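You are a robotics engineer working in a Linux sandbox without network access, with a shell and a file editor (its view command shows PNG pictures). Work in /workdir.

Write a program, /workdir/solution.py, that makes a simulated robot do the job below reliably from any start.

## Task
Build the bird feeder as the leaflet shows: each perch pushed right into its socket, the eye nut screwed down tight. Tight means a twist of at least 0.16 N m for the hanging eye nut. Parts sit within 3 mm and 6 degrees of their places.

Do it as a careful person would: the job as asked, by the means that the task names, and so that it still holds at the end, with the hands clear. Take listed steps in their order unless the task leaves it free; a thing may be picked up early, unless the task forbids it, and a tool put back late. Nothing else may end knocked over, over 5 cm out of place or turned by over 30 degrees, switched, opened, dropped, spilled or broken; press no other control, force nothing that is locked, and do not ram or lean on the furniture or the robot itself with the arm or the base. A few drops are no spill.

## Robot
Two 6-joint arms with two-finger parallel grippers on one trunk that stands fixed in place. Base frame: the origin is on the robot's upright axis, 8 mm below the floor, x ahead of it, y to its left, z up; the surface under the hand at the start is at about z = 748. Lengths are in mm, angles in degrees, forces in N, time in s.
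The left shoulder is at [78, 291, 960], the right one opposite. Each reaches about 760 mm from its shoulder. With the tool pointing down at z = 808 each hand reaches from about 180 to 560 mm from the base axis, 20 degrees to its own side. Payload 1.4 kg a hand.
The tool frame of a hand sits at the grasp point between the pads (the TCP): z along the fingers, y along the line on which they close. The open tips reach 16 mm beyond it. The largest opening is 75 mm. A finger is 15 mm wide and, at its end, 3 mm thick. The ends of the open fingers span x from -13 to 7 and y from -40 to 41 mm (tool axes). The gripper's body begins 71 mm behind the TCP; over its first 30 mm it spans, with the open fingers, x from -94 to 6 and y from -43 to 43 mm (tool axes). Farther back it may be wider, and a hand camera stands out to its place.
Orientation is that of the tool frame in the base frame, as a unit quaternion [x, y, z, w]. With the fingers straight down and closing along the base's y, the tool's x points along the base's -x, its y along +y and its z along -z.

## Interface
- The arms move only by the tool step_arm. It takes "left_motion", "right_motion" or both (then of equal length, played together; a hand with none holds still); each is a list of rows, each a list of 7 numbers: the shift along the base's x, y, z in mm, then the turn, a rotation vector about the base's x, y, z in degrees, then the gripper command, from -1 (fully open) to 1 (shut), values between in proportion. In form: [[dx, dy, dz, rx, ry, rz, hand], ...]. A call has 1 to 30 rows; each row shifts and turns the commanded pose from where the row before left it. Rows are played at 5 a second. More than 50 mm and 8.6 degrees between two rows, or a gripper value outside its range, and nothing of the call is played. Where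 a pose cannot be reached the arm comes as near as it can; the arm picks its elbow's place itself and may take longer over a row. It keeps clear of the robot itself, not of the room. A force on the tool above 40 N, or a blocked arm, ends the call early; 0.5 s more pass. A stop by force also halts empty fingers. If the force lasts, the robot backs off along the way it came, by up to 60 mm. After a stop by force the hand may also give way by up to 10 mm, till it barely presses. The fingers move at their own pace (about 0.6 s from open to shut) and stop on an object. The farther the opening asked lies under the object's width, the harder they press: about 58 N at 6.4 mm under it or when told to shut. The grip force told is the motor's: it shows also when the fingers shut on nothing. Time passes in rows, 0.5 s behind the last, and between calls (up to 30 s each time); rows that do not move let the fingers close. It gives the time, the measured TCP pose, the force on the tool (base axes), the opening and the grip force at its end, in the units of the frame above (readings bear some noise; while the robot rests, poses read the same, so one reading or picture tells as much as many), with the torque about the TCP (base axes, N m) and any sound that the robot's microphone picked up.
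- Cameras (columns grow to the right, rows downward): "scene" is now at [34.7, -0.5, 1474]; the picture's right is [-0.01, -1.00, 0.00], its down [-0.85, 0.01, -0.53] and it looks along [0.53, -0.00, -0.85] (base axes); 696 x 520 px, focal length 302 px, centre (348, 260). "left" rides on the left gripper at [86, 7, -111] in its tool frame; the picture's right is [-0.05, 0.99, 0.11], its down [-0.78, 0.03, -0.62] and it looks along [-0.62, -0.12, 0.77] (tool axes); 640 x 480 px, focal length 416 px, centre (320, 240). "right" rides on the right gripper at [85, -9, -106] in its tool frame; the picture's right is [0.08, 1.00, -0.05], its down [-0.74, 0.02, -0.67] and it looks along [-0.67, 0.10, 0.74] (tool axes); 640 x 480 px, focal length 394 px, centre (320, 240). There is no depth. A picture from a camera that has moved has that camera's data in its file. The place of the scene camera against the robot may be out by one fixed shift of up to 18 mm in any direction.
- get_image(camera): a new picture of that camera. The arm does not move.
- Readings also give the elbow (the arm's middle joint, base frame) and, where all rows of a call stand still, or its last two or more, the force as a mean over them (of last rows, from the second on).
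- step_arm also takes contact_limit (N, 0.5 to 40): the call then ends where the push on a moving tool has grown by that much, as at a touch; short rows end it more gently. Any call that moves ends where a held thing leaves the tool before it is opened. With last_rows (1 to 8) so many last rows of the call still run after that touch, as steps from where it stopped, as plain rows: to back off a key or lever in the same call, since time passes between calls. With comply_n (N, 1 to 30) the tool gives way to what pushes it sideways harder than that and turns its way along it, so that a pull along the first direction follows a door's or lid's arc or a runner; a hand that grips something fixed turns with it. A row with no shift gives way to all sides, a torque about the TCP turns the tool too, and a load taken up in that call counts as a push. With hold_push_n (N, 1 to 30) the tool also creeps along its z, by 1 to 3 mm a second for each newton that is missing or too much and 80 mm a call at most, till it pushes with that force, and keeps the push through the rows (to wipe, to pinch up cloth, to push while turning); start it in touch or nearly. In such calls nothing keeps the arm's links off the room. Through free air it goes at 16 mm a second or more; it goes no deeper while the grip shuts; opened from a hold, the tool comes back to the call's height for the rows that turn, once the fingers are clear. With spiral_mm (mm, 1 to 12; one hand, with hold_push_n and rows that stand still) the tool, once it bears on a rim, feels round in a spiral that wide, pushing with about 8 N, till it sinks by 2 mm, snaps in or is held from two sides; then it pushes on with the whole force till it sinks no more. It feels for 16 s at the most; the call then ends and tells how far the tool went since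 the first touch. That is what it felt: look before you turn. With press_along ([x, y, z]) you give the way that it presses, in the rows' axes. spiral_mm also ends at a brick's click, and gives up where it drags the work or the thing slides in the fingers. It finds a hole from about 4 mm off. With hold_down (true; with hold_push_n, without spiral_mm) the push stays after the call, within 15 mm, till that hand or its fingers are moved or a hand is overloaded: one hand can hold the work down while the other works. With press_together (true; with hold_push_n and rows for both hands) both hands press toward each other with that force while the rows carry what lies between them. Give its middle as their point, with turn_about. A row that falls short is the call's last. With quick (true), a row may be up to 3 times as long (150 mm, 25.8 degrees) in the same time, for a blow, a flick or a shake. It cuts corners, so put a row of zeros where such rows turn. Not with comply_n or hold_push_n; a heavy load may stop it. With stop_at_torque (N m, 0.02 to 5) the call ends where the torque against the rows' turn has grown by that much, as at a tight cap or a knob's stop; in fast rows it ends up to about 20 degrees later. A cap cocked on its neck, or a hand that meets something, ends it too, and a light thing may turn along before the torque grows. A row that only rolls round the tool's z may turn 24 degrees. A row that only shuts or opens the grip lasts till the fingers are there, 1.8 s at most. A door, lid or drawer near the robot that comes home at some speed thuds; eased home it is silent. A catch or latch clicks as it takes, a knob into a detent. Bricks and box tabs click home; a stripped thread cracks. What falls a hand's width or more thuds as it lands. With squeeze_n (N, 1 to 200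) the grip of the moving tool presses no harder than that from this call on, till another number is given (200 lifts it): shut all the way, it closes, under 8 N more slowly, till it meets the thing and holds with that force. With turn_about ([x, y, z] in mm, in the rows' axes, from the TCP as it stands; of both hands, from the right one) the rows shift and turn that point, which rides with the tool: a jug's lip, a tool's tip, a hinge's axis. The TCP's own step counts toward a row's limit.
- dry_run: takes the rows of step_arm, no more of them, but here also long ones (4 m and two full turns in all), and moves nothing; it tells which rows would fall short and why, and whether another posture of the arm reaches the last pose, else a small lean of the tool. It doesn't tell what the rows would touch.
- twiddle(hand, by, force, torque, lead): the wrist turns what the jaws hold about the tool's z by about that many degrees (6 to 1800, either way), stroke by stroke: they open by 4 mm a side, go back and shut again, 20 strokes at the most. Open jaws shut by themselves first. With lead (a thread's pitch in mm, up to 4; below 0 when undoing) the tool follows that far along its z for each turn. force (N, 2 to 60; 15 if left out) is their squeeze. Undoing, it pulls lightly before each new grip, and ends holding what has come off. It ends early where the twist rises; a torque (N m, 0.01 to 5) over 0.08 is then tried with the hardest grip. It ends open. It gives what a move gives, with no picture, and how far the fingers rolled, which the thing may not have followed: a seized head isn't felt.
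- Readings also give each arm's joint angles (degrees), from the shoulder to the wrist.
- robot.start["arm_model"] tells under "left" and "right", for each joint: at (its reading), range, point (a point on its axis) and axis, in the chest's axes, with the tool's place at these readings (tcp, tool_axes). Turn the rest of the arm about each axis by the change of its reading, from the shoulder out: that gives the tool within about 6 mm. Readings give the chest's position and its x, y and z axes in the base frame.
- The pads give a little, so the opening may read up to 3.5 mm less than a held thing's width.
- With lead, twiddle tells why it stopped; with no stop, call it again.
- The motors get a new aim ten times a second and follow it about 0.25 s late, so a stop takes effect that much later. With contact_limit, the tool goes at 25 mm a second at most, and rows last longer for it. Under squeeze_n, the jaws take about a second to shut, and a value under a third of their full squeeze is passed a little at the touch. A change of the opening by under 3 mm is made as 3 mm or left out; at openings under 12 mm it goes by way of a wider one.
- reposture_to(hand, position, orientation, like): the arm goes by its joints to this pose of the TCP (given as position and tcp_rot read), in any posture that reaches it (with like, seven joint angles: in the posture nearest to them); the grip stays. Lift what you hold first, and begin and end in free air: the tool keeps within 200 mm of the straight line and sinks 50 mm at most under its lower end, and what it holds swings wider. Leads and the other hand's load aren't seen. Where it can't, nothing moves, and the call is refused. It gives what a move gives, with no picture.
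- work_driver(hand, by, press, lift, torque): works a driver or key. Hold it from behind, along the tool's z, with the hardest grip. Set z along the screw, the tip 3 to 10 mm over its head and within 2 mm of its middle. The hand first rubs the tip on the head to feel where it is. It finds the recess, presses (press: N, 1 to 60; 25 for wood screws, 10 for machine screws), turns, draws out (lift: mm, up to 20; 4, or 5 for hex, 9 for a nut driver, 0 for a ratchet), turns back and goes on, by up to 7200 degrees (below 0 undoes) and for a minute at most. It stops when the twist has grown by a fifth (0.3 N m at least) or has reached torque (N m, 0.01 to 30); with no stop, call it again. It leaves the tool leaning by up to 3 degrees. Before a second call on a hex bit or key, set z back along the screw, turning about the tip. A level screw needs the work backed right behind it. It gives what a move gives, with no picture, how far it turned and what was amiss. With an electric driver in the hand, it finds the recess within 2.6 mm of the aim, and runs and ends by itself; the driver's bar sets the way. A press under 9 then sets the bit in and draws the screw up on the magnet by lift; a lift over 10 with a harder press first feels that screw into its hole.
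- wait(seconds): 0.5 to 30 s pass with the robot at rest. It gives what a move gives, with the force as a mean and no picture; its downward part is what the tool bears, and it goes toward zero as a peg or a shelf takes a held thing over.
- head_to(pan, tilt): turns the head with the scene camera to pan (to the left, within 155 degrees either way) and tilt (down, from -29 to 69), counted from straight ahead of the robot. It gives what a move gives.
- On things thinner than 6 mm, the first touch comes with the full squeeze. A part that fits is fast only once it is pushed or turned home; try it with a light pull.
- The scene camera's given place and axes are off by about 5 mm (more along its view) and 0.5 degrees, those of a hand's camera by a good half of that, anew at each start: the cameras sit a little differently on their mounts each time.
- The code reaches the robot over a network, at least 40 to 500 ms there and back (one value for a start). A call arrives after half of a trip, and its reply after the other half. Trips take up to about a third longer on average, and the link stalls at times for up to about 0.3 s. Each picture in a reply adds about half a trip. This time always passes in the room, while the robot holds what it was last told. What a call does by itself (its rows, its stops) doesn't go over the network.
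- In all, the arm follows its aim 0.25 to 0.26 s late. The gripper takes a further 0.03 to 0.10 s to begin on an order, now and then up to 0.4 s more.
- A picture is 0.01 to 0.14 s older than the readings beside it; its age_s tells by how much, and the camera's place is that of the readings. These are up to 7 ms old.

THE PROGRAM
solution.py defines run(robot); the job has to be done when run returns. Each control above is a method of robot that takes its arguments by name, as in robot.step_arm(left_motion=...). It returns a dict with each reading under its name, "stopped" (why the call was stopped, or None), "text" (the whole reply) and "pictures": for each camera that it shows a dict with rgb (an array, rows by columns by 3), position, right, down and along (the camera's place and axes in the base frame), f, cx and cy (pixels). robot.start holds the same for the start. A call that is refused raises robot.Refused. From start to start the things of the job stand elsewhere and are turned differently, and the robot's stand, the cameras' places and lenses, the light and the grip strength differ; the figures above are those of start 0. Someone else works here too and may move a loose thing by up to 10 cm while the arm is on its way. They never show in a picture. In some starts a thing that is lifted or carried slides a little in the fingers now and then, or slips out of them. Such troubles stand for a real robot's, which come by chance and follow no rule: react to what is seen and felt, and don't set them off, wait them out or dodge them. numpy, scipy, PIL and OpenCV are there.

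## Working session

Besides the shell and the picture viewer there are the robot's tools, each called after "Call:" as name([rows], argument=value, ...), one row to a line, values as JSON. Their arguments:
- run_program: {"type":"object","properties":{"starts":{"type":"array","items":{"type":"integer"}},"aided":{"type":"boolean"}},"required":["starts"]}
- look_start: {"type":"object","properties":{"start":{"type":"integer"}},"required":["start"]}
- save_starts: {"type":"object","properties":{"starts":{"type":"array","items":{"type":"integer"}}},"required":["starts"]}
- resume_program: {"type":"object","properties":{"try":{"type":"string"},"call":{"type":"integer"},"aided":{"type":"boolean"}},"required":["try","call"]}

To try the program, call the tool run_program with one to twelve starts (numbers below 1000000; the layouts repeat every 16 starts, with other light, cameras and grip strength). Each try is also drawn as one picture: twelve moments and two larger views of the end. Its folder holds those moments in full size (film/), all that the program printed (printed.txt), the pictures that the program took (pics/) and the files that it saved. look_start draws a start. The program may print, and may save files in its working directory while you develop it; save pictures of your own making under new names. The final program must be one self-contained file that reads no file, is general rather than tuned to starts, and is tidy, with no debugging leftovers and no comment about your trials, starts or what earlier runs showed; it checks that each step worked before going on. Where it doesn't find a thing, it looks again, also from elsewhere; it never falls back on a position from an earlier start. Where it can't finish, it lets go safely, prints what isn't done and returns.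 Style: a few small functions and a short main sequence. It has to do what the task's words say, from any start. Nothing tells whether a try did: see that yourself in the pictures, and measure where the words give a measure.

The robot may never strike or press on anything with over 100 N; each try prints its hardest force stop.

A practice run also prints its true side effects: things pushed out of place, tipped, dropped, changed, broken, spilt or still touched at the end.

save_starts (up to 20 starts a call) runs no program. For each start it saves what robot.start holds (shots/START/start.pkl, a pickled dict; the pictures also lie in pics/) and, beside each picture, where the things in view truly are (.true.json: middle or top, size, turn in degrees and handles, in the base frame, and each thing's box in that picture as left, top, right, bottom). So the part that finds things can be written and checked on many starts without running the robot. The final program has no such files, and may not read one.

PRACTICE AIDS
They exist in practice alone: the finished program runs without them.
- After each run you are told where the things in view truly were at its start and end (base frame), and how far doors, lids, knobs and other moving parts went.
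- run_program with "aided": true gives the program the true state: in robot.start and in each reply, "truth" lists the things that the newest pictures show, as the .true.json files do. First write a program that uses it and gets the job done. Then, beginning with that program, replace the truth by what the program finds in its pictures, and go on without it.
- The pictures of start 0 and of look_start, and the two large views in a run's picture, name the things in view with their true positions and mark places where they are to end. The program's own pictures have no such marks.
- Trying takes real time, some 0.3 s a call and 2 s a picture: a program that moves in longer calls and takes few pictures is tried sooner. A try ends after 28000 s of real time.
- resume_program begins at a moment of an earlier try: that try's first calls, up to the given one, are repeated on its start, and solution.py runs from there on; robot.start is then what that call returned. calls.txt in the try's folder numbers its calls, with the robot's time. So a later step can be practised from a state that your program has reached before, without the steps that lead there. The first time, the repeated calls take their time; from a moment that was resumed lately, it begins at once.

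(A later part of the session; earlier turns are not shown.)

```bash
cd /workdir && cat src/d_arm.py src/e_vision.py src/f_world.py
```

```text
# ---------------------------------------------------------------- the arms

JOINT_AXES = np.array([Z, Y, Y, Y, X, Z])
JOINT_SHIFTS = np.array([(0, 0, 0), (20, 0, 0), (0, 0, 264), (-60, 0, 245), (0, 0, 74), (0, 0, 0)])
JOINT_LIMITS = np.array([(-140, -85, 18, -88, -88, -118), (140, 118, 170, 88, 88, 118)])
WRIST_TO_TCP = pose((44, 0, 166.4))
MASSES = [(1, (0, 0, 132), 1.3), (2, (-30, 0, 122), 1.0), (3, (0, 0, 37), 0.4), (5, (4, 0, 66), 1.0)]
BACKLASH = np.array([0.12, 0, 0, 0, 0.06, 0.02])
JOINT_PLAY = (0.06, 0.05, 0.06, 0.1, 0.1, 0.1)
WIDE_OPEN = 75


def link_frames(shoulder, joints):
    """The frames of the six links and of the tool."""
    frames = [shoulder]
    for i in range(6):
        frames.append(frames[-1] @ pose(JOINT_SHIFTS[i], np.multiply.outer(joints[..., i], JOINT_AXES[i])))
    return frames[1:] + [frames[-1] @ WRIST_TO_TCP]


def joint_angles(shoulder, tools):
    """Joint angles for tool poses, and by how many mm each pose lies inside the arm's reach."""
    wrist = inv(shoulder) @ tools @ inv(WRIST_TO_TCP)
    pan = azimuth(origin(wrist))
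    planar = spin(Z, -pan) @ wrist
    euler = Rotation.from_matrix(planar[..., :3, :3].reshape(-1, 3, 3)).as_euler("YXZ", degrees=True)
    pitch, yaw, roll = (angle.reshape(np.shape(pan)) for angle in euler.T)
    out = planar[..., 0, 3] - 20 - 74 * np.sin(pitch * RAD)
    up = planar[..., 2, 3] - 74 * np.cos(pitch * RAD)
    upper, fore, span = 264, np.hypot(60, 245), np.hypot(out, up)
    bend = np.arccos(np.clip((span ** 2 - upper ** 2 - fore ** 2) / (2 * upper * fore), -1, 1))
    lift = (np.arctan2(out, up) - np.arctan2(fore * np.sin(bend), upper + fore * np.cos(bend))) / RAD
    elbow = (bend + np.arctan2(60, 245)) / RAD
    return np.stack([pan, lift, elbow, wrap(pitch - lift - elbow), yaw, roll], -1), upper + fore - span


def gravity_torques(joints):
    frames = link_frames(np.eye(4), joints)
    torques = np.zeros(np.shape(joints))
    for link, centre, mass in MASSES:
        for i in range(1, min(link, 4) + 1):
            lever = apply(frames[link], np.array(centre)) - origin(frames[i])
            torques[..., i] += (np.cross(lever, -0.0098 * mass * Z) * (frames[i][..., :3, :3] @ JOINT_AXES[i])).sum(-1)
    return torques


def camera_pose(picture):
    axes = Rotation.from_matrix(np.transpose([picture[key] for key in ("right", "down", "along")]))
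    return pose(picture["position"], axes.as_rotvec() / RAD)


class Arm:
    """One arm: what it reads, what it was told, and where its links truly are."""

    def __init__(self, belief, name, start):
        self.belief, self.name, self.load = belief, name, None
        self.mount = pose((60, 300 if name == "left" else -300, 960))
        self.shoulder = Frame(belief, None, self.mount, (9, 9, 9, 0.5, 0.9, 0.3))
        self.offsets = belief.add((0.5, 0.7, 0.7, 2.5, 2.5, 2.5))
        self.sag = belief.add((0, 0.03, 0.03, 0.25, 0.3, 0))
        belief.mean[self.sag] = (0, 0.05, 0.03, 0.3, 0.5, 0)
        self.play = belief.add(JOINT_PLAY)
        self.aim = self.reading(start)
        self.joints, self.slack, self.bias = joint_angles(self.mount, self.aim)[0], np.zeros(6), np.zeros(6)
        self.grip, self.opening = WIDE_OPEN, WIDE_OPEN
        self.camera_mount = inv(self.aim) @ camera_pose(start["pictures"][name])
        self.camera = Frame(belief, self, self.pose() @ self.camera_mount, (2, 2, 2, 0.3, 0.3, 0.3))

    def reading(self, reply):
        turn = Rotation.from_quat(reply[self.name + "_tcp_rot"]).as_rotvec() / RAD
        return pose(reply[self.name + "_position"], turn)

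    def follow(self, tool):
        """Takes in a new reading of the tool's pose."""
        joints = joint_angles(self.mount, tool)[0]
        self.slack = np.clip(self.slack - (joints - self.joints), -BACKLASH, BACKLASH)
        self.belief.fade(self.play, JOINT_PLAY, np.exp(-norm(joints - self.joints) / 25))
        self.joints = joints

    def errors(self, joints):
        mean = self.belief.mean
        return mean[self.offsets] + mean[self.sag] * gravity_torques(joints) + mean[self.play] + self.slack

    def links(self, joints):
        return link_frames(self.shoulder.pose(), joints + self.errors(joints))

    def pose(self):
        return self.links(self.joints)[-1]

    def jacobian(self):
        result = self.shoulder.jacobian()
        twists = np.array([adjoint(link)[:, 3:] @ axis for link, axis in zip(self.links(self.joints), JOINT_AXES)]).T
        result[:, self.offsets] = result[:, self.play] = twists
        result[:, self.sag] = twists * gravity_torques(self.joints)
        return result

    def solve(self, tools):
        """The readings at which the tool truly has these poses, and the room to the arm's limits."""
        joints, reach = joint_angles(self.shoulder.pose(), tools)
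        joints = joints - self.errors(joints - self.errors(joints))
        room = np.minimum(joints - JOINT_LIMITS[0], JOINT_LIMITS[1] - joints).min(-1)
        return joints, np.minimum(room, reach)

    def pieces(self, joints, opening):
        """The convex pieces of arm and hand with their frames; the four finger pieces come first."""
        links = self.links(joints)
        tool = links[-1]
        jaws = [tool @ np.diag([1, side, 1, 1]) @ slide(Y, opening / 2) for side in (1, -1)]
        return ([(hull, jaw) for hull in FINGER for jaw in jaws] + [(hull, tool) for hull in PALM + [BOOM]]
                + [(LENS, tool @ self.camera_mount), (WRIST, links[3]), (FOREARM, links[2]), (UPPER_ARM, links[1])])


# ---------------------------------------------------------------- fitting parts to pictures

def sample(image, pixels):
    pixels = pixels.astype(np.float32)
    return cv2.remap(image, pixels[..., 0], pixels[..., 1], cv2.INTER_LINEAR, borderMode=cv2.BORDER_REPLICATE)


class View:
    """A picture, the camera that took it, and where the robot blocks the sight."""

    def __init__(self, world, picture, camera):
        self.world, self.camera, self.rgb = world, camera, picture["rgb"]
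        self.focal, self.centre = picture["f"], np.array([picture["cx"], picture["cy"]]) - 0.5
        red, green, blue = cv2.split(cv2.GaussianBlur(self.rgb.astype(np.float32), (0, 0), 0.7))
        self.colour = np.dstack([0.6 * green, 1.5 * (green - red), green - blue])
        self.robot_depth = self.draw_robot()

    def project(self, local):
        return local[..., :2] / np.maximum(local[..., 2:], 1) * self.focal + self.centre

    def draw_robot(self):
        depth = np.full(self.rgb.shape[:2], np.inf, np.float32)
        eye, outlines = inv(self.camera.pose()), []
        for arm in self.world.arms:
            pieces = arm.pieces(arm.joints, arm.opening)
            for hull, frame in pieces[:5] if arm.camera is self.camera else pieces:
                corners = apply(eye @ frame, hull.corners)
                if corners[:, 2].max() > 20:
                    outlines.append((corners[:, 2].min(), self.project(corners).clip(-3000, 3000)))
        for near, pixels in sorted(outlines, key=lambda outline: -outline[0]):
            cv2.fillConvexPoly(depth, cv2.convexHull(pixels.astype(np.int32)), float(near))
        return cv2.erode(depth, np.ones((9, 9), np.uint8))

    def edges(self, part):
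        """The rows of the part's edges that should show in this picture."""
        camera, shape = self.camera.pose(), part.shape()
        eye = apply(inv(shape), origin(camera))
        step = np.clip(4 * norm(eye - CLOUDS[part.kind], axis=1).min() / self.focal, 1.2, 5)
        rows = np.vstack([solid.edges(eye, step) for solid in SHAPES[part.kind]])
        local = apply(inv(camera) @ shape, rows[:, :3])
        pixels = self.project(local)
        keep = (local[:, 2] > 40) & (pixels > 4).all(1) & (pixels < np.array(self.rgb.shape[1::-1]) - 5).all(1)
        keep[keep] = self.robot_depth[tuple(pixels[keep, ::-1].astype(int).T)] > local[keep, 2]
        for other in self.world.parts:
            if keep.any() and (other.kind != "tube" or other is part):
                back = inv(other.shape())
                for solid in SHAPES[other.kind]:
                    keep[keep] = ~solid.hides(apply(back @ shape, rows[keep, :3]), apply(back, origin(camera)))
        return rows[keep]

    def outline(self, part, rows):
        """Pixels, outward normals and pixel motion (per shift, turn and growth of the part) of edge rows."""
        shape = inv(self.camera.pose()) @ part.shape()
        local, scale = apply(shape, rows[:, :3]), self.world.scale
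        optics = np.concatenate([np.tile(np.eye(2), (len(rows), 1, 1)), -(local[:, :2] / local[:, 2:])[..., None]], 2)
        moves = optics * self.focal / local[:, 2, None, None] @ shape[:3, :3]
        tangents, outward = (np.einsum("nij,nj->ni", moves, rows[:, k:k + 3]) for k in (3, 6))
        normals = unit(tangents[:, ::-1] * (1, -1))
        normals *= np.where((normals * outward).sum(1, keepdims=True) < 0, -1, 1)
        motion = [moves / scale, np.cross(rows[:, None, :3], moves) * RAD, moves @ rows[:, :3, None] / scale]
        return self.project(local), normals, np.concatenate(motion, 2)

    def profiles(self, pixels, normals, reach):
        """Edge strength along each normal, at half-pixel steps from -reach to reach."""
        steps = np.arange(-reach - 0.5, reach + 0.6, 0.5)
        line = pixels[:, None] + steps[:, None] * normals[:, None]
        sideways = normals[:, None, ::-1] * (1, -1)
        colours = np.mean([sample(self.colour, line + offset * sideways) for offset in (-1.5, 0, 1.5)], 0)
        brightness = cv2.blur(colours[..., 0], (17, 1)) / 0.6 + 15
        return norm(colours[:, 2:] - colours[:, :-2], axis=2) / brightness[:, 1:-1]

    def match(self, pixels, normals, reach):
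        """The offset to the best edge near each pixel, and the trust in it."""
        strength = self.profiles(pixels, normals, reach + 1)
        steps = np.arange(-reach - 0.5, reach + 0.6, 0.5)
        before, middle, after = strength[:, :-2], strength[:, 1:-1], strength[:, 2:]
        peaks = ((middle >= before) & (middle > after)) * middle
        best = np.arange(len(pixels)), (np.minimum(peaks, 0.12) * np.exp(-(steps / reach) ** 2)).argmax(1)
        bend = np.minimum(before - 2 * middle + after, -1e-9)[best]
        offsets = steps[best[1]] + np.clip(0.25 * (before - after)[best] / bend, -0.5, 0.5)
        return offsets, np.clip(peaks[best] / 0.04 - 0.4, 0, 1)

    def contrast(self, pixels, normals, width):
        """How evenly the inside of each outline differs in colour from its outside."""
        free = np.isinf(self.robot_depth).astype(np.float32)[..., None]
        tones = np.log(self.rgb.astype(np.float32) + 12)
        tones = np.dstack([tones - 0.7 * tones.mean(2, keepdims=True), free]) * free
        size = int(width) * 2 + 1
        blurred = cv2.blur(tones, (size, size))
        inner, outer = (sample(blurred, pixels + side * width * normals) for side in (-1, 1))
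        steps = inner[..., :3] * outer[..., 3:] - outer[..., :3] * inner[..., 3:]
        return norm((steps / (norm(steps, axis=-1, keepdims=True) + 0.2)).mean(1), axis=-1)


def relative_jacobian(view, part):
    """How shift, turn and growth of a part against a camera depend on the belief."""
    motion = inv(adjoint(part.pose())) @ (part.jacobian() - view.camera.jacobian())
    return np.vstack([motion, np.eye(motion.shape[1])[view.world.growth]])


def search(view, part, rows, jacobian):
    """Tries poses all over the part's uncertainty and moves the mean to the one that fits best."""
    belief, rng = view.world.belief, view.world.rng
    values, vectors = np.linalg.eigh(jacobian @ belief.cov @ jacobian.T)
    root = vectors * np.sqrt(np.maximum(values, 0))
    pixels, normals, motion = view.outline(part, rows[::len(rows) // 150 + 1])
    motion = motion @ root
    across = np.einsum("ni,nij->nj", normals, motion)
    stiffness, axes = np.linalg.eigh(across.T @ across / len(across))
    spread = np.sqrt(np.maximum(stiffness, 1e-9))
    best, blur = np.zeros(7), 1.3 * spread.max()
    while blur > 0.8:
        steps = (rng.normal(size=(900, 7)) * np.minimum(1.3, blur / spread)) @ axes.T
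        tries = best + np.vstack([np.zeros(7), steps])
        if blur > 9 and part.kind != "perch" and np.ptp(pixels, axis=0).min() > 25:
            rim = rows[::len(rows) // 150 + 1, 9] > 0
            shifted = pixels[rim] + np.einsum("nij,kj->kni", motion[rim], tries)
            scores = view.contrast(shifted, normals[rim], blur / 4)
        else:
            reach = int(3 * blur + 2)
            strength = np.minimum(view.profiles(pixels + motion @ best, normals, reach), 0.1) * 10
            strength = cv2.GaussianBlur(strength.astype(np.float32), (0, 1), max(blur / 3, 0.8))
            columns = np.rint(2 * ((tries - best) @ across.T + reach)).astype(int).clip(0, 4 * reach)
            scores = strength[np.arange(len(pixels)), columns].mean(1)
        best = tries[(scores * (1 - 0.006 * (tries ** 2).sum(1))).argmax()]
        blur /= 2
    belief.mean = belief.mean + belief.cov @ jacobian.T @ np.linalg.pinv(root, 1e-5).T @ best


def refine(view, part, rows, jacobian, prior):
    """Pulls the part's edges onto the picture's. Gives the information gained and the share that fits."""
    belief = view.world.belief
    for reach in (3, 2, 2, 2):
        pixels, normals, motion = view.outline(part, rows)
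        offsets, trust = view.match(pixels, normals, reach)
        weights = trust / (1 + (offsets / (0.3 * reach)) ** 2)
        weights *= 6 * min(1, 25 / (weights.sum() + 1e-9))
        slopes = np.c_[np.einsum("ni,nij->nj", normals, motion), rows[:, 9]]
        information, pull = slopes.T @ (slopes * weights[:, None]), slopes.T @ (weights * offsets)
        swelling = information[:7, 7] / (information[7, 7] + 10)
        information, pull = information[:7, :7] - np.outer(swelling, information[7, :7]), pull[:7] - swelling * pull[7]
        belief.mean = prior + belief.gain(jacobian, information) @ (pull + information @ jacobian @ (belief.mean - prior))
    return information, np.average((abs(offsets) < 1) * trust, weights=(1 + 2 * rows[:, 9]) * (0.5 + trust))


def fit(view, part):
    """Updates the belief from one part in one picture. None: out of sight; False: not where expected."""
    belief, prior = view.world.belief, view.world.belief.mean
    rows = view.edges(part)
    if rows[:, 9].sum() < 20:
        return None
    jacobian = relative_jacobian(view, part)
    search(view, part, rows, jacobian)
    rows = view.edges(part)
    if rows[:, 9].sum() >= 20:
        information, share = refine(view, part, rows, jacobian, prior)
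        step = jacobian @ (belief.mean - prior)
        surprise = step @ np.linalg.pinv(jacobian @ belief.cov @ jacobian.T, 1e-10) @ step
        trace(view, part, rows, share, surprise)
        if share > 0.5 and surprise < 40:
            belief.tighten(jacobian, information)
            return True
    belief.mean = prior
    return False


# ---------------------------------------------------------------- the robot in its room

FLAT = np.array([1, 1, 0, 0, 0, 0])


class World:
    """The robot's controls together with all that is known about the room."""

    def __init__(self, robot):
        self.robot, self.belief, self.rng = robot, Belief(), np.random.default_rng(0)
        self.growth = self.belief.add([0.04])[0]
        self.table = Frame(self.belief, None, slide(Z, 745), (0, 0, 7, 0, 0, 0))
        self.arms = [Arm(self.belief, name, robot.start) for name in ("left", "right")]
        self.head = Frame(self.belief, None, camera_pose(robot.start["pictures"]["scene"]), (10, 10, 12, 0.6, 0.6, 0.6))
        self.parts, self.fixtures = [], PLATFORM

    @property
    def scale(self):
        return 1 + self.belief.mean[self.growth]

    @property
    def level(self):
        return origin(self.table.pose())[2]

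    def other(self, arm):
        return self.arms[arm is self.arms[0]]

    def all(self, kind):
        return [part for part in self.parts if part.kind == kind]

    def call(self, control, **arguments):
        reply = getattr(self.robot, control)(**arguments)
        for arm in self.arms:
            arm.follow(arm.reading(reply))
            arm.opening = max(reply[arm.name + "_grip_width"], 0)
        return reply

    def view(self, arm=None):
        """A new picture from a hand's camera, or from the head's."""
        name = arm.name if arm else "scene"
        picture = self.robot.get_image(camera=name)["pictures"][name]
        if arm:
            arm.follow(camera_pose(picture) @ inv(arm.camera_mount))
        return View(self, picture, arm.camera if arm else self.head)


def look(world, arm, parts=None):
    """Fits the parts, by default all, to a new picture and tells for each whether it was found."""
    view = world.view(arm)
    return {part: fit(view, part) for part in (world.parts if parts is None else parts)}
```

```bash
cd /workdir && cat src/g_motion.py src/h_handling.py src/i_stack.py
```

```text
# ---------------------------------------------------------------- moving

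def obstacles(world, arm, ignore=()):
    """Points on everything that an arm has to keep clear of."""
    other = world.other(arm)
    clouds = [part.cloud() for part in world.parts if part is not arm.load and part not in ignore]
    if other not in ignore:
        clouds += [apply(frame, hull.cloud) for hull, frame in other.pieces(other.joints, other.opening)]
    return np.vstack(clouds + [world.fixtures])


def clearance(world, arm, joints, points, opening=None, loaded=True):
    """The least distance of an arm from the points and the table, for each row of joint angles."""
    pieces = arm.pieces(joints, arm.opening if opening is None else opening)
    if arm.load and loaded:
        pieces.append((LOADS[arm.load.kind], pieces[4][1] @ arm.load.local()))
    gaps = [np.minimum(hull.distance(frames, points), apply(frames, hull.corners)[..., 2].min(1) - world.level)
            for hull, frames in pieces]
    return np.min(gaps, 0)


def joint_line(start, goal, step=2.5):
    return np.linspace(start, goal, int(abs((goal - start) * (1, 1, 1, 0.6, 0.5, 0.4)).max() / step) + 2)


def find_path(world, arm, goal, margin=25):
    """Joint waypoints to the goal that keep a margin, as far as both ends allow it."""
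    points, ends = obstacles(world, arm), np.array([arm.joints, goal])
    tight = np.minimum(clearance(world, arm, ends, points) - 3, margin)

    def free(start, end):
        line = joint_line(start, end)
        needed = np.minimum((tight + 0.8 * abs(line[:, None] - ends).max(2)).min(1), margin)
        return (clearance(world, arm, line, points) >= needed).all()

    if free(*ends):
        return [arm.joints, goal]
    trees = [[[end]] for end in ends]
    for attempt in range(400):
        near, far = trees[attempt % 2], trees[1 - attempt % 2]
        route = near[world.rng.integers(len(near))] if attempt > 20 else near[0]
        lean = np.array([0, -12, 0, 0, 0, 0]) + 0.2 * (far[0][0] - route[-1])
        via = np.clip(route[-1] + lean + world.rng.normal(size=6) * (10, 12, 15, 15, 12, 12), *JOINT_LIMITS)
        if free(route[-1], via):
            near.append(route + [via])
            for rest in sorted(far, key=lambda rest: norm(rest[-1] - via))[:2]:
                if free(via, rest[-1]):
                    path = near[-1] + rest[::-1]
                    for i in range(len(path) - 2, 0, -1):
                        if free(path[i - 1], path[i + 1]):
                            del path[i]
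                    return path[::-1] if attempt % 2 else path
    raise Trouble(f"no free way for the {arm.name} arm")


def rows_through(arm, aims):
    """Rows for step_arm that lead the arm's aim through the poses, which are in its own readings."""
    steps = difference(aims, np.concatenate([[arm.aim], aims[:-1]]))
    return np.c_[steps, np.full(len(steps), 1 - 2 * arm.grip / WIDE_OPEN)].tolist()


def play(world, arm, aims, **options):
    """Leads the aim through the poses and tells whether all rows were played."""
    for first in range(0, len(aims), 30):
        chunk = aims[first:first + 30]
        reply = world.call("step_arm", **{arm.name + "_motion": rows_through(arm, chunk)}, **options)
        if reply["stopped"] or "out of reach" in reply["text"]:
            note("STOPPED", reply["text"])
            arm.aim = arm.reading(reply)
            return False
        arm.aim = chunk[-1]
    return True


def paced(aims, pace, turn):
    """Thins a dense line of poses out to rows of at most that shift and turn, which start and end gently."""
    steps = difference(aims[1:], aims[:-1])
    progress = np.r_[0, np.cumsum(np.maximum(norm(steps[:, :3], axis=1) / pace, norm(steps[:, 3:], axis=1) / turn))]
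    count = int(progress[-1] + 2)
    speeds = np.minimum(np.minimum(np.arange(count), np.arange(count)[::-1]) + 1, 2)
    where = np.interp(np.cumsum(speeds) / speeds.sum() * progress[-1], progress, np.arange(len(aims)))
    index = np.minimum(where.astype(int), len(steps) - 1)
    return nudged(aims[index], steps[index] * (where - index)[:, None])


def travel(world, arm, goal):
    """Goes through free air to these joint angles."""
    path = find_path(world, arm, goal)
    joints = np.vstack([joint_line(a, b, 0.5) for a, b in zip(path, path[1:])])
    aims = np.concatenate([[arm.aim], link_frames(arm.mount, joints[1:])[-1]])
    arm.bias = np.zeros(6)
    if not play(world, arm, paced(aims, 40, 8)):
        raise Trouble(f"the {arm.name} arm was stopped on its way")


def aims_for(arm, tools):
    return nudged(link_frames(arm.mount, arm.solve(tools)[0])[-1], arm.bias)


def glide(world, arm, *tools, pace=12, **options):
    """Goes straight through true tool poses, at one pace (mm a row) or at one for each leg."""
    aims = np.concatenate([[arm.aim], aims_for(arm, np.array(tools))])
    legs = [paced(aims[i:i + 2], step, 5) for i, step in enumerate(np.broadcast_to(pace, len(tools)))]
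    return play(world, arm, np.concatenate(legs), **options)


def set_jaws(world, arm, opening, **options):
    arm.grip = opening
    play(world, arm, np.array([arm.aim] * 2), **options)


SIGHT = 24
PARKED = np.array([40, -25, 115, 55, 0, 0])


def viewpoints(world, arm, target, distances, elevations, points, margin=25):
    """Free joint angles from which the hand's camera sees the target, with their headings and elevations."""
    heading, distance, elevation = grid(np.arange(-130, 131, 10), distances, elevations)
    sight = spin(Y, -SIGHT)[:3, 2]
    tools = pose(target) @ aimed(heading, 90 - SIGHT - elevation) @ slide(sight, -distance) @ pose(-origin(arm.camera_mount))
    joints, room = arm.solve(tools)
    keep = room > 5
    if keep.any():
        keep[keep] = clearance(world, arm, joints[keep], points, WIDE_OPEN) > margin
    return joints[keep], heading[keep], distance[keep], elevation[keep]


def body_cloud(arm, tools):
    """Points on the arm for each of the tool poses."""
    pieces = arm.pieces(arm.solve(np.array(tools))[0], WIDE_OPEN)
    return thinned(np.vstack([apply(frames, hull.cloud).reshape(-1, 3) for hull, frames in pieces]), 20)


def ease(world, arm, stages, points, opening, loaded=False):
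    """How roomy each candidate is through all its stages (tool poses): above zero it can be done."""
    joints, room = zip(*(arm.solve(tools) for tools in stages))
    score = np.minimum(np.min(room, 0) - 3, 12)
    for stage in joints:
        good = score > 0
        if good.any():
            score[good] = np.minimum(score[good], clearance(world, arm, stage[good], points, opening, loaded))
    return score + 0.02 * np.minimum(np.min(room, 0), 40) * (score > 0)


def stand_by(world, arm, target, plans):
    """Takes the idle arm out of the way of the other's planned poses, to where it sees the target from the side."""
    worker = world.other(arm)
    points = np.vstack([obstacles(world, arm), body_cloud(worker, plans)])
    joints, heading, distance, elevation = viewpoints(world, arm, target, (200, 250, 310, 390), (5, 20, 35), points)
    across = abs(np.sin((heading - azimuth(plans[-1][:3, 2])) * RAD))
    for i in np.argsort(-across / distance * (1 - abs(elevation - 15) / 200))[:3]:
        try:
            return travel(world, arm, joints[i])
        except Trouble:
            continue
    travel(world, arm, PARKED * (1 if arm.name == "left" else -1, 1, 1, 1, 1, 1))


# ---------------------------------------------------------------- taking and placing parts

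TIP = np.array([5, 0, 16])
HEADINGS, PITCHES = np.arange(-180, 180, 10), np.array([35, 42, 48, 52, 55, 58, 62])
# For upright parts: height of the fingertips, how far they reach past the axis, width between the jaws.
GRIPS = {"cone": (20.5, 6, 15), "ring": (30, 9, 58), "tube": (28, 9, 58), "lid": (13.5, 5, 18), "roof": (23, 6, 23)}
IN_HAND = (2, 2, 2, 3, 3, 3)
NUDGE = (1.5, 1.5, 0, 0, 0, 0)


def backed(tools, length):
    return tools @ slide(Z, -length)


def raised(tools, height):
    return slide(Z, height) @ tools


def upright_grips(world, kind, heading, pitch):
    """Tool poses in the frame of an upright part."""
    height, beyond, _ = GRIPS[kind]
    return spin(Z, heading) @ pose((beyond, 0, height * world.scale)) @ aimed(0, pitch) @ pose(-TIP)


def open_width(part):
    return min(GRIPS[part.kind][2] + 20, WIDE_OPEN)


def grasp(world, arm, part, grip, opening, squeeze):
    """Takes hold of a part; grip is the tool's pose in the part's frame."""
    def goal():
        return part.pose() @ grip

    arm.grip = opening
    travel(world, arm, arm.solve(backed(goal(), 70))[0])
    look(world, arm)
    glide(world, arm, backed(goal(), 25))
    look(world, arm, [part])
    arm.bias += 0.6 * difference(backed(goal(), 25), arm.pose())
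    glide(world, arm, goal(), pace=6)
    note("grasp err", difference(goal(), arm.pose()))
    set_jaws(world, arm, 0, squeeze_n=squeeze)
    note("grip", arm.opening, difference(goal(), arm.pose()))
    part.put(arm, part.pose(), IN_HAND)
    arm.load = part


def lift(world, arm, height=45):
    glide(world, arm, raised(arm.pose(), height))
    found = look(world, arm, [arm.load])
    note("in hand", found[arm.load], difference(arm.load.pose(), arm.pose() @ arm.load.nominal))


def release(world, arm, opening, parent, place, spread):
    """Lets go of the load, which is then at about this place, and backs away."""
    set_jaws(world, arm, opening)
    arm.load.put(parent, place, spread)
    arm.load = None
    glide(world, arm, backed(arm.pose(), 70))


def watch(world, arm, parts):
    """Looks at the work with both hands."""
    arm.load.loosen(np.array(IN_HAND) / 5)
    return [look(world, eye, parts) for eye in (arm, world.other(arm))]


def line_up(world, arm, place, lead, way, tolerance, parts):
    """Brings the load to place(), arriving along way, until its lead point is truly on that line."""
    for attempt in range(10):
        goal = place() @ inv(arm.load.local())
        glide(world, arm, slide(way, -20) @ goal, goal, pace=(10, 3))
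        watch(world, arm, parts)
        miss = apply(place(), lead) - apply(arm.load.pose(), lead)
        miss -= way * (miss @ way)
        lag = difference(goal, arm.pose())
        note("line up", miss, lag)
        if norm(miss) < tolerance * (1 + attempt / 12):
            return True
        lag[:3] -= way * (lag[:3] @ way)
        arm.bias += (0.5 if attempt else 0.8) * lag
    return False


# ---------------------------------------------------------------- the stack on the rod

# The parts in the leaflet's order with the height of their foot, and where narrow bores begin over the foot.
SEATS = [("base", 0), ("cone", 3.9), ("ring", 4.7), ("tube", 55.9), ("ring", 99.3), ("tube", 150.5),
         ("lid", 192.8), ("roof", 199.3)]
BORES = {"cone": 0, "lid": 0, "roof": 19.9}


def seat_height(world, kind):
    return SEATS[len(world.stack)][1] * world.scale


def on_rod(world, height, yaw):
    return pose(origin(world.stack[0].pose()) + height * Z, np.multiply.outer(yaw, Z))


def rod_stages(world, kind, yaw, grips):
    """Tool poses that bring a part from over the rod down to its seat."""
    heights = np.linspace(ROD_TOP * world.scale + 28 - BORES.get(kind, 0), seat_height(world, kind), 4)
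    stages = [on_rod(world, height, yaw) @ grips for height in heights]
    return stages + [backed(stages[-1], 70)]


def plan_stacking(world, part, yaw):
    """The best arm, grip and final yaw for taking a part straight to the rod."""
    heading, pitch = grid(HEADINGS, PITCHES)
    grips = upright_grips(world, part.kind, heading, pitch)
    tools, best = part.pose() @ grips, (0, None, None, None)
    for arm in world.arms:
        points = obstacles(world, arm, [part, world.other(arm)])
        taking = ease(world, arm, [tools, backed(tools, 70), raised(tools, 45)], points, open_width(part))
        placing = ease(world, arm, rod_stages(world, part.kind, yaw, grips), points, open_width(part))
        if part.kind == "ring":
            taking[abs(wrap(heading, 180)) > 60] = -1
        taking, placing = (score.reshape(len(HEADINGS), -1) for score in (taking, placing))
        for shift in (0, len(HEADINGS) // 2) if part.kind == "ring" else range(len(HEADINGS)):
            placed = np.roll(placing, -shift, 0)
            score = (np.minimum(taking, placed) + 0.1 * (taking + placed) * (np.minimum(taking, placed) > 0)).ravel()
            if score.max() > best[0]:
                best = score.max(), arm, grips[score.argmax()], yaw + 10 * shift
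    return best


def stack(world, part, yaw):
    base, below = world.stack[0], world.stack[-1]
    score, arm, grip, yaw = plan_stacking(world, part, yaw)
    note("plan", part.kind, score, arm.name, yaw, azimuth((part.pose() @ grip)[:3, 2]), np.arccos(-grip[2, 2]) / RAD)
    seat, bore = seat_height(world, part.kind), BORES.get(part.kind)
    stages = rod_stages(world, part.kind, yaw, grip)
    focus = base.point(0, 0, ROD_TOP - 10) if part.kind in BORES else origin(on_rod(world, seat + 15, 0))
    stand_by(world, world.other(arm), focus, [part.pose() @ grip, backed(part.pose() @ grip, 70)] + stages)
    grasp(world, arm, part, grip, open_width(part), 25)
    lift(world, arm)
    travel(world, arm, arm.solve(rod_stages(world, part.kind, yaw, inv(part.local()))[0])[0])
    if part.kind in BORES:
        line_up(world, arm, lambda: on_rod(world, (ROD_TOP - bore) * world.scale + 5, yaw), bore * Z, -Z, 0.55, [base, part])
        glide(world, arm, on_rod(world, (ROD_TOP - bore) * world.scale - 8, yaw) @ inv(part.local()), pace=2)
        base.loosen(np.array(NUDGE) / 2)
        watch(world, arm, [base, part])
        note("threaded", origin(part.pose()) - base.point(0, 0, ROD_TOP - bore), world.robot.last[arm.name + "_contact_force"])
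    else:
        glide(world, arm, on_rod(world, seat + 45, yaw) @ inv(part.local()), pace=15)
        line_up(world, arm, lambda: on_rod(world, seat + 12, yaw), 0 * Z, -Z, 0.9, [base, below, part])
    for dz in (6, 0, -3):
        glide(world, arm, on_rod(world, seat + dz, yaw) @ inv(part.local()), pace=8 if dz > 0 else 2)
        base.loosen(np.array(NUDGE) / 2); part.loosen((.5,.5,1.5,1,1,1))
        watch(world, arm, [base, below, part])
        note("seat", dz, origin(part.pose()) - origin(on_rod(world, seat, 0)), part.pose()[:3, 2], world.robot.last[arm.name + "_contact_force"], world.robot.last["text"][-80:])
    release(world, arm, open_width(part), base, on_rod(world, seat, yaw), (0.3, 0.3, 2, 1, 1, 3))
    base.loosen(NUDGE)
    world.stack.append(part)
    look(world, arm, world.stack), look(world, world.other(arm), world.stack)
    note("placed", difference(part.pose(), on_rod(world, seat, yaw)))
```

```bash
cd /workdir && cat tools/dev.py exp.py tools/lag.py tools/ov.py tools/tab.py; python tools/tab.py
```

```text
"""development loader: executes src/*.py into one module 'sol' (picklable)"""
import sys,glob,types,pickle,os
def source(upto='z'):
    return ''.join(open(f).read() for f in sorted(glob.glob('/workdir/src/[a-z]_*.py')) if os.path.basename(f)[0]<=upto)
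def load():
    m=types.ModuleType('sol'); sys.modules['sol']=m; m.trace=lambda *a:None; m.note=lambda *a,**k:None
    for f in sorted(glob.glob('/workdir/src/[a-z]_*.py')): exec(compile(open(f).read(),f,'exec'),m.__dict__)
    return m
KIND={'feeder base':'base','seed cone':'cone','port ring':'ring','seed tube':'tube','tube lid':'lid','rain roof':'roof','wooden perch':'perch','hanging eye nut':'nut'}
ORDER=['base','roof','ring','lid','cone','tube','nut','perch']
def things(start):
    import json; seen={}
    for c in('scene','left','right'):
        for t in json.load(open(f'/workdir/shots/{start}/pics/000_{c}.true.json'))['things']: seen[t['name'],tuple(t['centre'])]=t
    return list(seen.values())
def seed(S,w,th,noise=0,sig=3):
    import numpy as np
    base=[t for t in th if t['name']=='feeder base'][0]; s=base['size'][2]/247; z0=base['foot_top_z'][0]; dz=w.level-z0
    for k in ORDER:
        for t in th:
            if KIND.get(t['name'])!=k: continue
            c=np.array(t['centre'],float)+[*w.rng.normal(size=2)*noise,dz]; sp=[sig,sig,.05,.02,.02,0]
            T=S.pose([*c[:2],w.level],(0,0,t['yaw']))
            if k=='ring': sp[5]=5
            if k=='perch': T=S.pose(c,(0,0,t['yaw'])); sp=[sig,sig,1.5,0,.5,4]
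            if k=='nut': T=S.pose(c,(0,0,t['yaw']))@S.spin(S.X,106)@S.slide(S.Z,-22*s); sp=[sig,1,sig,3,6,3]
            w.parts.append(S.Part(w,k,T,sp))
def overlay(S,view,part,rows,im=None,k=2):
    import cv2,numpy as np
    if im is None:
        im=view.rgb.copy(); e=cv2.morphologyEx(np.isfinite(view.robot_depth).astype(np.uint8),cv2.MORPH_GRADIENT,np.ones((2,2),np.uint8)); im[e>0]=(255,128,0)
        im=cv2.resize(im,None,fx=k,fy=k,interpolation=cv2.INTER_CUBIC)
    if part is not None and len(rows):
        px,n,_=view.outline(part,rows); d,t=view.match(px,n,2)
        for u,a,b in zip(px,d,t): cv2.circle(im,tuple(np.rint((u+.5)*k-.5).astype(int)),1,(0,255,255) if abs(a)<1 and b>.3 else (255,0,255),-1)
    return im
class Spy:
    """wraps the robot: numbers calls, logs replies"""
    def __init__(s,robot,n0=0): s.r=robot; s.start=robot.start; s.Refused=robot.Refused; s.n=n0; s.last=robot.start; s.t=0; s.truth={}
    def __getattr__(s,name):
        def f(**k):
            r=getattr(s.r,name)(**k); s.n+=1
            if 'left_position' in r: s.last=r; s.t=r.get('t',0)
            s.any=r
            with open('log.pkl','ab') as fh: pickle.dump((s.n,name,k,{a:(b if a!='pictures' else {c:{x:y for x,y in p.items() if x!='rgb'} for c,p in b.items()}) for a,b in r.items()}),fh)
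            return r
        return f
def rig(S,robot,draw=True):
    import numpy as np,cv2,time
    np.set_printoptions(suppress=True,linewidth=200,precision=2)
    spy=Spy(robot); t0=time.time()
    def note(*a):
        with open('notes.txt','a') as fh: print(f'[{spy.n} t{spy.t:.0f} w{time.time()-t0:.0f}]',*[round(float(x),2) if isinstance(x,(float,np.floating)) else x for x in a],file=fh)
    cur={}
    def trace(view,part,rows,share,sur):
        cur.setdefault('txt',[]).append(f'{part.kind}:{share:.2f}/{sur:.0f}')
        if draw: cur['im']=overlay(S,view,part,rows,cur.get('im'))
    look0=S.look
    def look(w,arm,*a,**k):
        cur.clear(); r=look0(w,arm,*a,**k); note('  look',arm.name if arm else 'scene',' '.join(cur.get('txt',[])))
        if 'im' in cur: cv2.imwrite(f'o{spy.n:04d}.jpg',cur['im'][...,::-1],[1,85])
        return r
    S.note,S.trace,S.look=note,trace,look
    return spy
def checkpoint(w,name,**extra):
    spy=w.robot; w.robot=None
    with open(f'ck_{name}.pkl','wb') as fh: pickle.dump((w,spy.n,extra),fh)
    w.robot=spy; sys.modules['sol'].note('CHECKPOINT',name,'call',spy.n)
def restore(spy,path):
    w,n,extra=pickle.load(open(path,'rb')); w.robot=spy; spy.n=n; return w,extra
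import sys
def experiment(robot):
    w,_=dev.restore(robot,'/workdir/runs/013_start3/ck_ring1.pkl')
    L,R=w.arms; base,cone,ring=w.stack; s=w.scale
    end=1 if ring.pose()[1,0]<0 else -1
    sock=lambda r:ring.pose()@spin(Z,0 if end<0 else 180)@pose((-r*s,0,SOCKET_HEIGHT*s))   # x points inward
    perch=w.all('perch')[1]
    if perch.pose()[1,0]<0: perch.put(w.table,perch.pose()@spin(Z,180),(1,1,.5,0,.5,1))
    grip=pose((-12*s,0,-7.5))@aimed(0,45)@pose(-TIP)
    plans=[perch.pose()@grip,backed(perch.pose()@grip,70),sock(95)@grip,sock(65)@grip]
    note([R.solve(p)[1] for p in plans])
    stand_by(w,L,origin(sock(50)),plans)
    grasp(w,R,perch,grip,26,58); perch.put(R,perch.pose(),(2,2,2,0,3,3)); lift(w,R)
    place=lambda d:sock(SOCKET_MOUTH+PERCH_HALF-d/s)
    travel(w,R,R.solve(raised(place(-25),20)@inv(perch.local()))[0])
    way=sock(0)[:3,0]
    line_up(w,R,lambda:place(-6),35*s*X,way,.8,[base,ring,perch])
    dev.checkpoint(w,'lined',end=end)
    for d in (0,4,8,12,16,19,23,28):
        glide(w,R,place(d)@inv(perch.local()),pace=2); base.loosen((1,1,0,0,0,0)); ring.loosen((.1,.1,.1,.3,.3,1)); watch(w,R,[base,ring,perch])
        note('in',d,difference(inv(place(0))@perch.pose(),np.eye(4)),'base',origin(base.pose()),'ring',difference(ring.local(),ring.nominal),robot.last['right_contact_force'],[k for k in robot.last if 'sound' in k or 'hear' in k])
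    set_jaws(w,R,26); R.load=None; perch.put(ring,perch.pose(),(2,.5,.5,0,2,2)); glide(w,R,backed(R.pose(),70)); look(w,R); look(w,L)
    note('end',difference(inv(place(0))@perch.pose(),np.eye(4)))
    dev.checkpoint(w,'one')
import sys,pickle,numpy as np; sys.path.insert(0,'/workdir/tools')
import dev; S=dev.load()
np.set_printoptions(suppress=True,linewidth=200,precision=2,floatmode='fixed',sign=' ')
def log(run):
    out=[]
    with open(f'/workdir/runs/{run}/log.pkl','rb') as f:
        while 1:
            try: out.append(pickle.load(f))
            except EOFError: return out
if __name__=='__main__':
    w=pickle.load(open(sys.argv[1],'rb'))[0]; lo,hi=int(sys.argv[3]),int(sys.argv[4])
    for n,name,k,r in log(sys.argv[2]):
        if name!='step_arm': continue
        for a in w.arms:
            rows=k.get(a.name+'_motion')
            if not rows: continue
            q0=S.joint_angles(a.mount,a.aim)[0]
            for row in rows: a.aim=S.nudged(a.aim,np.array(row[:6]))
            q1=S.joint_angles(a.mount,a.aim)[0]; T=a.reading(r); q=S.joint_angles(a.mount,T)[0]
            if lo<=n<=hi: print(n,a.name[0],f'{len(rows):2d}',np.array(rows[-1][:3]),'err',S.difference(T,a.aim)[:3],'dq',q-q1,'mv',(q1-q0).round(0).astype(int))
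import sys; sys.path.insert(0,'/workdir/tools'); from mont import mont
from PIL import Image, ImageDraw
import numpy as np,glob,argparse
a=argparse.ArgumentParser(); a.add_argument('run'); a.add_argument('n',nargs='+',type=int); a.add_argument('-k',default='240,260,1040,960'); a.add_argument('-s',type=float,default=.75); a.add_argument('-c',type=int,default=3); a.add_argument('-raw',action='store_true'); a=a.parse_args()
d=glob.glob(f'/workdir/runs/{a.run}*')[0]; ims=[]
for n in a.n:
    f=f'{d}/o{n:04d}.jpg'
    if a.raw or not glob.glob(f):
        f=glob.glob(f'{d}/pics/{n:03d}_*.png')[0]; im=Image.open(f).convert('RGB'); im=im.resize((im.width*2,im.height*2),Image.BICUBIC)
    else: im=Image.open(f)
    if im.width==1280: im=im.rotate(180)
    im=im.crop(tuple(map(int,a.k.split(',')))); im=im.resize((int(im.width*a.s),int(im.height*a.s)),Image.LANCZOS); ImageDraw.Draw(im).text((4,4),str(n),fill=(255,0,255),font_size=20); ims.append(np.array(im))
mont(ims,'/workdir/tmp/m.png',a.c)
import json,pickle,sys,glob
for s in range(16):
    seen={}
    for c in ['scene','left','right']:
        for t in json.load(open(f'shots/{s}/pics/000_{c}.true.json'))['things']:
            seen[(t['name'],tuple(t['centre']))]=t
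    d=pickle.load(open(f'shots/{s}/start.pkl','rb'))
    print('==',s,d['left_position'],d['right_position'],d['head pan, tilt'])
    for k,t in sorted(seen.items()):
        if 'perch' in k[0] and 'rest' not in k[0]: continue
        print('  ',t['name'],[int(x) for x in t['centre']],[int(x) for x in t['size']],int(t['yaw']),t['tilt'])
== 0 [296.3, 153.7, 971.9] [311.7, -119.5, 971.7] [-0.4, 57.7]
   feeder base [489, 36, 872] [140, 140, 247] -95 0
   hanging eye nut [365, -301, 756] [34, 20, 44] 71 106
   perch rest [297, -85, 756] [55, 159, 16] -129 0
   port ring [655, 134, 777] [96, 57, 58] 169 0
   port ring [740, 235, 777] [96, 57, 58] 173 0
   rain roof [444, -171, 766] [118, 118, 36] -118 0
   seed cone [506, 286, 766] [38, 38, 35] -88 0
   seed tube [401, 169, 773] [57, 57, 50] -105 0
   seed tube [605, 255, 773] [57, 57, 50] -61 0
   tube lid [260, -266, 760] [56, 56, 24] -158 0
== 1 [306.3, 130.5, 997.7] [314.6, -108.8, 967.2] [-18.9, 61.2]
   feeder base [434, 95, 861] [134, 134, 236] -92 0
   hanging eye nut [493, -286, 750] [32, 19, 42] 129 106
   perch rest [353, -208, 750] [60, 158, 15] -128 0
   port ring [677, 252, 770] [92, 54, 55] 76 0
   port ring [755, 127, 770] [92, 54, 55] 33 0
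   rain roof [537, -166, 760] [113, 113, 34] -12 0
   seed cone [541, 338, 759] [36, 36, 33] 156 0
   seed tube [554, -6, 767] [54, 54, 48] -105 0
   seed tube [661, 49, 767] [54, 54, 48] 75 0
   tube lid [248, -391, 754] [54, 54, 23] -1 0
== 2 [302.0, 141.0, 963.8] [303.4, -138.5, 963.2] [9.0, 53.0]
   feeder base [492, 113, 861] [138, 138, 244] 3 0
   hanging eye nut [574, -158, 747] [33, 20, 44] -18 106
   perch rest [483, -28, 747] [57, 152, 14] -81 0
   port ring [544, 505, 768] [95, 56, 57] 66 0
   port ring [575, 369, 768] [95, 56, 57] -57 0
   rain roof [638, -26, 757] [116, 116, 36] -87 0
   seed cone [430, 407, 757] [37, 37, 35] -165 0
   seed tube [367, 202, 764] [56, 56, 49] -98 0
   seed tube [563, -261, 764] [56, 56, 49] -146 0
   tube lid [471, 269, 751] [55, 55, 24] 9 0
== 3 [315.3, 299.7, 972.8] [298.3, -404.4, 971.8] [2.9, 48.3]
   feeder base [528, 56, 877] [146, 146, 258] 102 0
   hanging eye nut [601, -124, 756] [35, 21, 46] -21 106
   perch rest [471, -128, 755] [64, 156, 14] -93 0
   port ring [490, 419, 778] [100, 59, 61] 49 0
   port ring [538, 329, 778] [100, 59, 61] 7 0
   rain roof [435, -279, 767] [123, 123, 38] 172 0
   seed cone [348, 401, 766] [40, 40, 37] 148 0
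   seed tube [445, 526, 774] [59, 59, 52] -17 0
   seed tube [483, 235, 774] [59, 59, 52] 26 0
   tube lid [607, -241, 760] [59, 59, 25] -165 0
== 4 [293.6, 262.3, 964.9] [292.6, -413.2, 984.2] [5.7, 51.0]
   feeder base [366, 108, 860] [134, 134, 237] 155 0
   hanging eye nut [498, -200, 749] [32, 19, 42] 50 106
   perch rest [347, -93, 750] [62, 161, 16] -90 0
   port ring [401, 233, 770] [92, 55, 56] 10 0
   port ring [543, 163, 770] [92, 55, 56] -8 0
   rain roof [551, -13, 759] [113, 113, 35] 153 0
   seed cone [290, 362, 759] [36, 36, 34] -154 0
   seed tube [378, 466, 766] [55, 55, 48] -98 0
   seed tube [410, 338, 766] [55, 55, 48] -41 0
   tube lid [334, -221, 753] [54, 54, 23] -171 0
== 5 [264.8, 70.4, 1007.2] [329.7, -216.3, 994.6] [-12.5, 49.4]
   feeder base [456, -102, 863] [145, 145, 255] 160 0
   hanging eye nut [508, -394, 744] [35, 21, 46] -52 106
   perch rest [425, -242, 744] [61, 143, 16] -97 0
   port ring [641, 149, 766] [99, 59, 60] -70 0
   port ring [702, -70, 766] [99, 59, 60] 54 0
   rain roof [621, -209, 755] [121, 121, 37] -7 0
   seed cone [420, 133, 754] [39, 39, 36] -34 0
   seed tube [454, 275, 762] [59, 59, 52] -53 0
   seed tube [577, 6, 762] [59, 59, 52] 85 0
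   tube lid [640, -408, 748] [58, 58, 25] -140 0
== 6 [319.3, 234.1, 988.0] [270.6, -40.4, 967.7] [13.6, 56.1]
   feeder base [468, 106, 863] [135, 135, 238] -19 0
   hanging eye nut [706, -214, 752] [32, 19, 43] -15 106
   perch rest [424, -159, 752] [63, 152, 15] -97 0
   port ring [494, 347, 772] [92, 55, 56] -8 0
   port ring [569, 298, 772] [92, 55, 56] -104 0
   rain roof [588, -110, 761] [113, 113, 35] -44 0
   seed cone [470, 240, 761] [36, 36, 34] 110 0
   seed tube [371, 282, 768] [55, 55, 48] 53 0
   seed tube [388, 447, 768] [55, 55, 48] 16 0
   tube lid [482, -275, 756] [54, 54, 23] -40 0
== 7 [266.5, 56.0, 985.6] [285.7, -271.2, 993.6] [-1.1, 56.1]
   feeder base [504, -155, 858] [134, 134, 237] -117 0
   hanging eye nut [380, -392, 747] [32, 19, 42] 102 106
   perch rest [385, -297, 748] [64, 141, 16] -103 0
   port ring [480, 239, 768] [92, 55, 56] -62 0
   port ring [686, 81, 768] [92, 55, 56] 63 0
   rain roof [583, -313, 757] [113, 113, 35] 179 0
   seed cone [341, -185, 756] [36, 36, 34] -103 0
   seed tube [487, 60, 764] [55, 55, 48] 119 0
   seed tube [692, -189, 764] [55, 55, 48] 159 0
   tube lid [536, -495, 751] [54, 54, 23] 65 0
== 8 [307.6, 123.1, 998.9] [255.0, -471.6, 971.5] [3.9, 60.6]
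   feeder base [534, -105, 878] [147, 147, 259] -14 0
   hanging eye nut [432, -337, 757] [35, 21, 46] 95 106
   perch rest [376, -239, 756] [58, 142, 15] -104 0
   port ring [477, 95, 779] [101, 60, 61] -38 0
   port ring [523, 262, 779] [101, 60, 61] 159 0
   rain roof [562, -343, 767] [123, 123, 38] -88 0
   seed cone [387, 74, 767] [40, 40, 37] -107 0
   seed tube [477, 389, 775] [60, 60, 52] -90 0
   seed tube [725, 28, 775] [60, 60, 52] 140 0
   tube lid [321, -405, 761] [59, 59, 25] -110 0
== 9 [267.3, 453.8, 1027.0] [256.7, -471.7, 969.9] [-4.3, 52.3]
   feeder base [607, -66, 869] [138, 138, 244] 177 0
   hanging eye nut [461, -367, 755] [33, 20, 44] -15 106
   perch rest [413, -233, 754] [65, 156, 14] -94 0
   port ring [586, 106, 776] [95, 56, 57] 92 0
   port ring [651, 257, 776] [95, 56, 57] -111 0
   rain roof [583, -257, 765] [116, 116, 36] -98 0
   seed cone [458, 197, 764] [37, 37, 35] 119 0
   seed tube [425, 69, 772] [56, 56, 49] 18 0
   seed tube [493, 344, 772] [56, 56, 49] 63 0
   tube lid [439, -128, 759] [55, 55, 24] 166 0
== 10 [325.3, 225.3, 974.1] [288.8, -421.2, 995.3] [12.0, 51.7]
   feeder base [495, 115, 867] [134, 134, 236] 114 0
   hanging eye nut [684, -336, 757] [32, 19, 42] -176 106
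   perch rest [454, -31, 756] [64, 146, 14] -75 0
   port ring [429, 323, 777] [92, 54, 55] 169 0
   port ring [686, 51, 777] [92, 54, 55] 51 0
   rain roof [691, -199, 766] [112, 112, 34] -82 0
   seed cone [356, 462, 766] [36, 36, 33] -29 0
   seed tube [486, 415, 773] [54, 54, 48] -74 0
   seed tube [612, 316, 773] [54, 54, 48] -169 0
   tube lid [414, -273, 761] [53, 53, 23] 38 0
== 11 [337.4, 205.8, 955.0] [321.5, -83.4, 955.4] [4.7, 53.6]
   feeder base [592, 36, 853] [139, 139, 245] -116 0
   hanging eye nut [440, -309, 739] [33, 20, 44] -7 106
   perch rest [417, -116, 739] [64, 145, 16] -79 0
   port ring [468, 162, 759] [95, 56, 57] -27 0
   port ring [509, 246, 759] [95, 56, 57] -24 0
   rain roof [605, -208, 749] [117, 117, 36] -137 0
   seed cone [345, -221, 748] [38, 38, 35] 104 0
   seed tube [401, 297, 755] [56, 56, 50] -80 0
   seed tube [438, 425, 755] [56, 56, 50] -137 0
   tube lid [682, 179, 743] [55, 55, 24] -58 0
== 12 [272.8, 452.9, 968.3] [254.5, -474.4, 1011.2] [8.7, 58.0]
   feeder base [472, -67, 874] [146, 146, 257] -117 0
   hanging eye nut [546, -346, 754] [35, 21, 46] -6 106
   perch rest [483, -198, 752] [59, 140, 14] -86 0
   port ring [467, 163, 776] [100, 59, 60] 177 0
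   port ring [626, 244, 776] [100, 59, 60] -101 0
   rain roof [757, -324, 764] [123, 123, 38] -11 0
   seed cone [639, 38, 764] [39, 39, 36] -149 0
   seed tube [512, 351, 771] [59, 59, 52] -175 0
   seed tube [637, 409, 771] [59, 59, 52] 160 0
   tube lid [653, -122, 758] [58, 58, 25] -39 0
== 13 [314.9, 106.3, 975.3] [290.6, -161.4, 1000.2] [-1.5, 57.5]
   feeder base [470, 15, 878] [146, 146, 257] 103 0
   hanging eye nut [437, -359, 758] [35, 21, 46] 177 106
   perch rest [303, -179, 757] [61, 157, 14] -87 0
   port ring [372, 245, 780] [100, 59, 60] -33 0
   port ring [572, 351, 780] [100, 59, 60] -27 0
   rain roof [492, -191, 768] [123, 123, 38] 112 0
   seed cone [560, 193, 768] [39, 39, 36] 27 0
   seed tube [317, 134, 776] [59, 59, 52] 29 0
   seed tube [482, 410, 776] [59, 59, 52] 68 0
   tube lid [308, -381, 762] [58, 58, 25] -28 0
== 14 [292.6, 405.7, 968.5] [316.3, -347.8, 963.6] [35.2, 53.4]
   feeder base [490, 263, 867] [139, 139, 246] -67 0
   hanging eye nut [583, -87, 752] [34, 20, 44] 167 106
   perch rest [365, -3, 752] [57, 149, 15] -71 0
   port ring [292, 247, 773] [95, 57, 58] -77 0
   port ring [461, 500, 773] [95, 57, 58] -22 0
   rain roof [556, 93, 762] [117, 117, 36] 3 0
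   seed cone [475, -114, 762] [38, 38, 35] 105 0
   seed tube [297, 604, 769] [57, 57, 50] -28 0
   seed tube [370, 437, 769] [57, 57, 50] 140 0
   tube lid [262, 469, 756] [56, 56, 24] 97 0
== 15 [289.3, 268.7, 1012.7] [311.8, -361.2, 967.2] [24.7, 60.4]
   feeder base [578, 270, 875] [147, 147, 259] 103 0
   hanging eye nut [578, 49, 753] [35, 21, 46] 168 106
   perch rest [428, 51, 753] [62, 149, 16] -50 0
   port ring [420, 440, 775] [101, 60, 61] 159 0
   port ring [459, 575, 775] [101, 60, 61] 44 0
   rain roof [471, -133, 764] [124, 124, 38] 51 0
   seed cone [288, 269, 763] [40, 40, 37] -51 0
   seed tube [265, 435, 771] [60, 60, 53] 163 0
   seed tube [417, 234, 771] [60, 60, 53] -5 0
   tube lid [271, 569, 758] [59, 59, 25] 4 0
```

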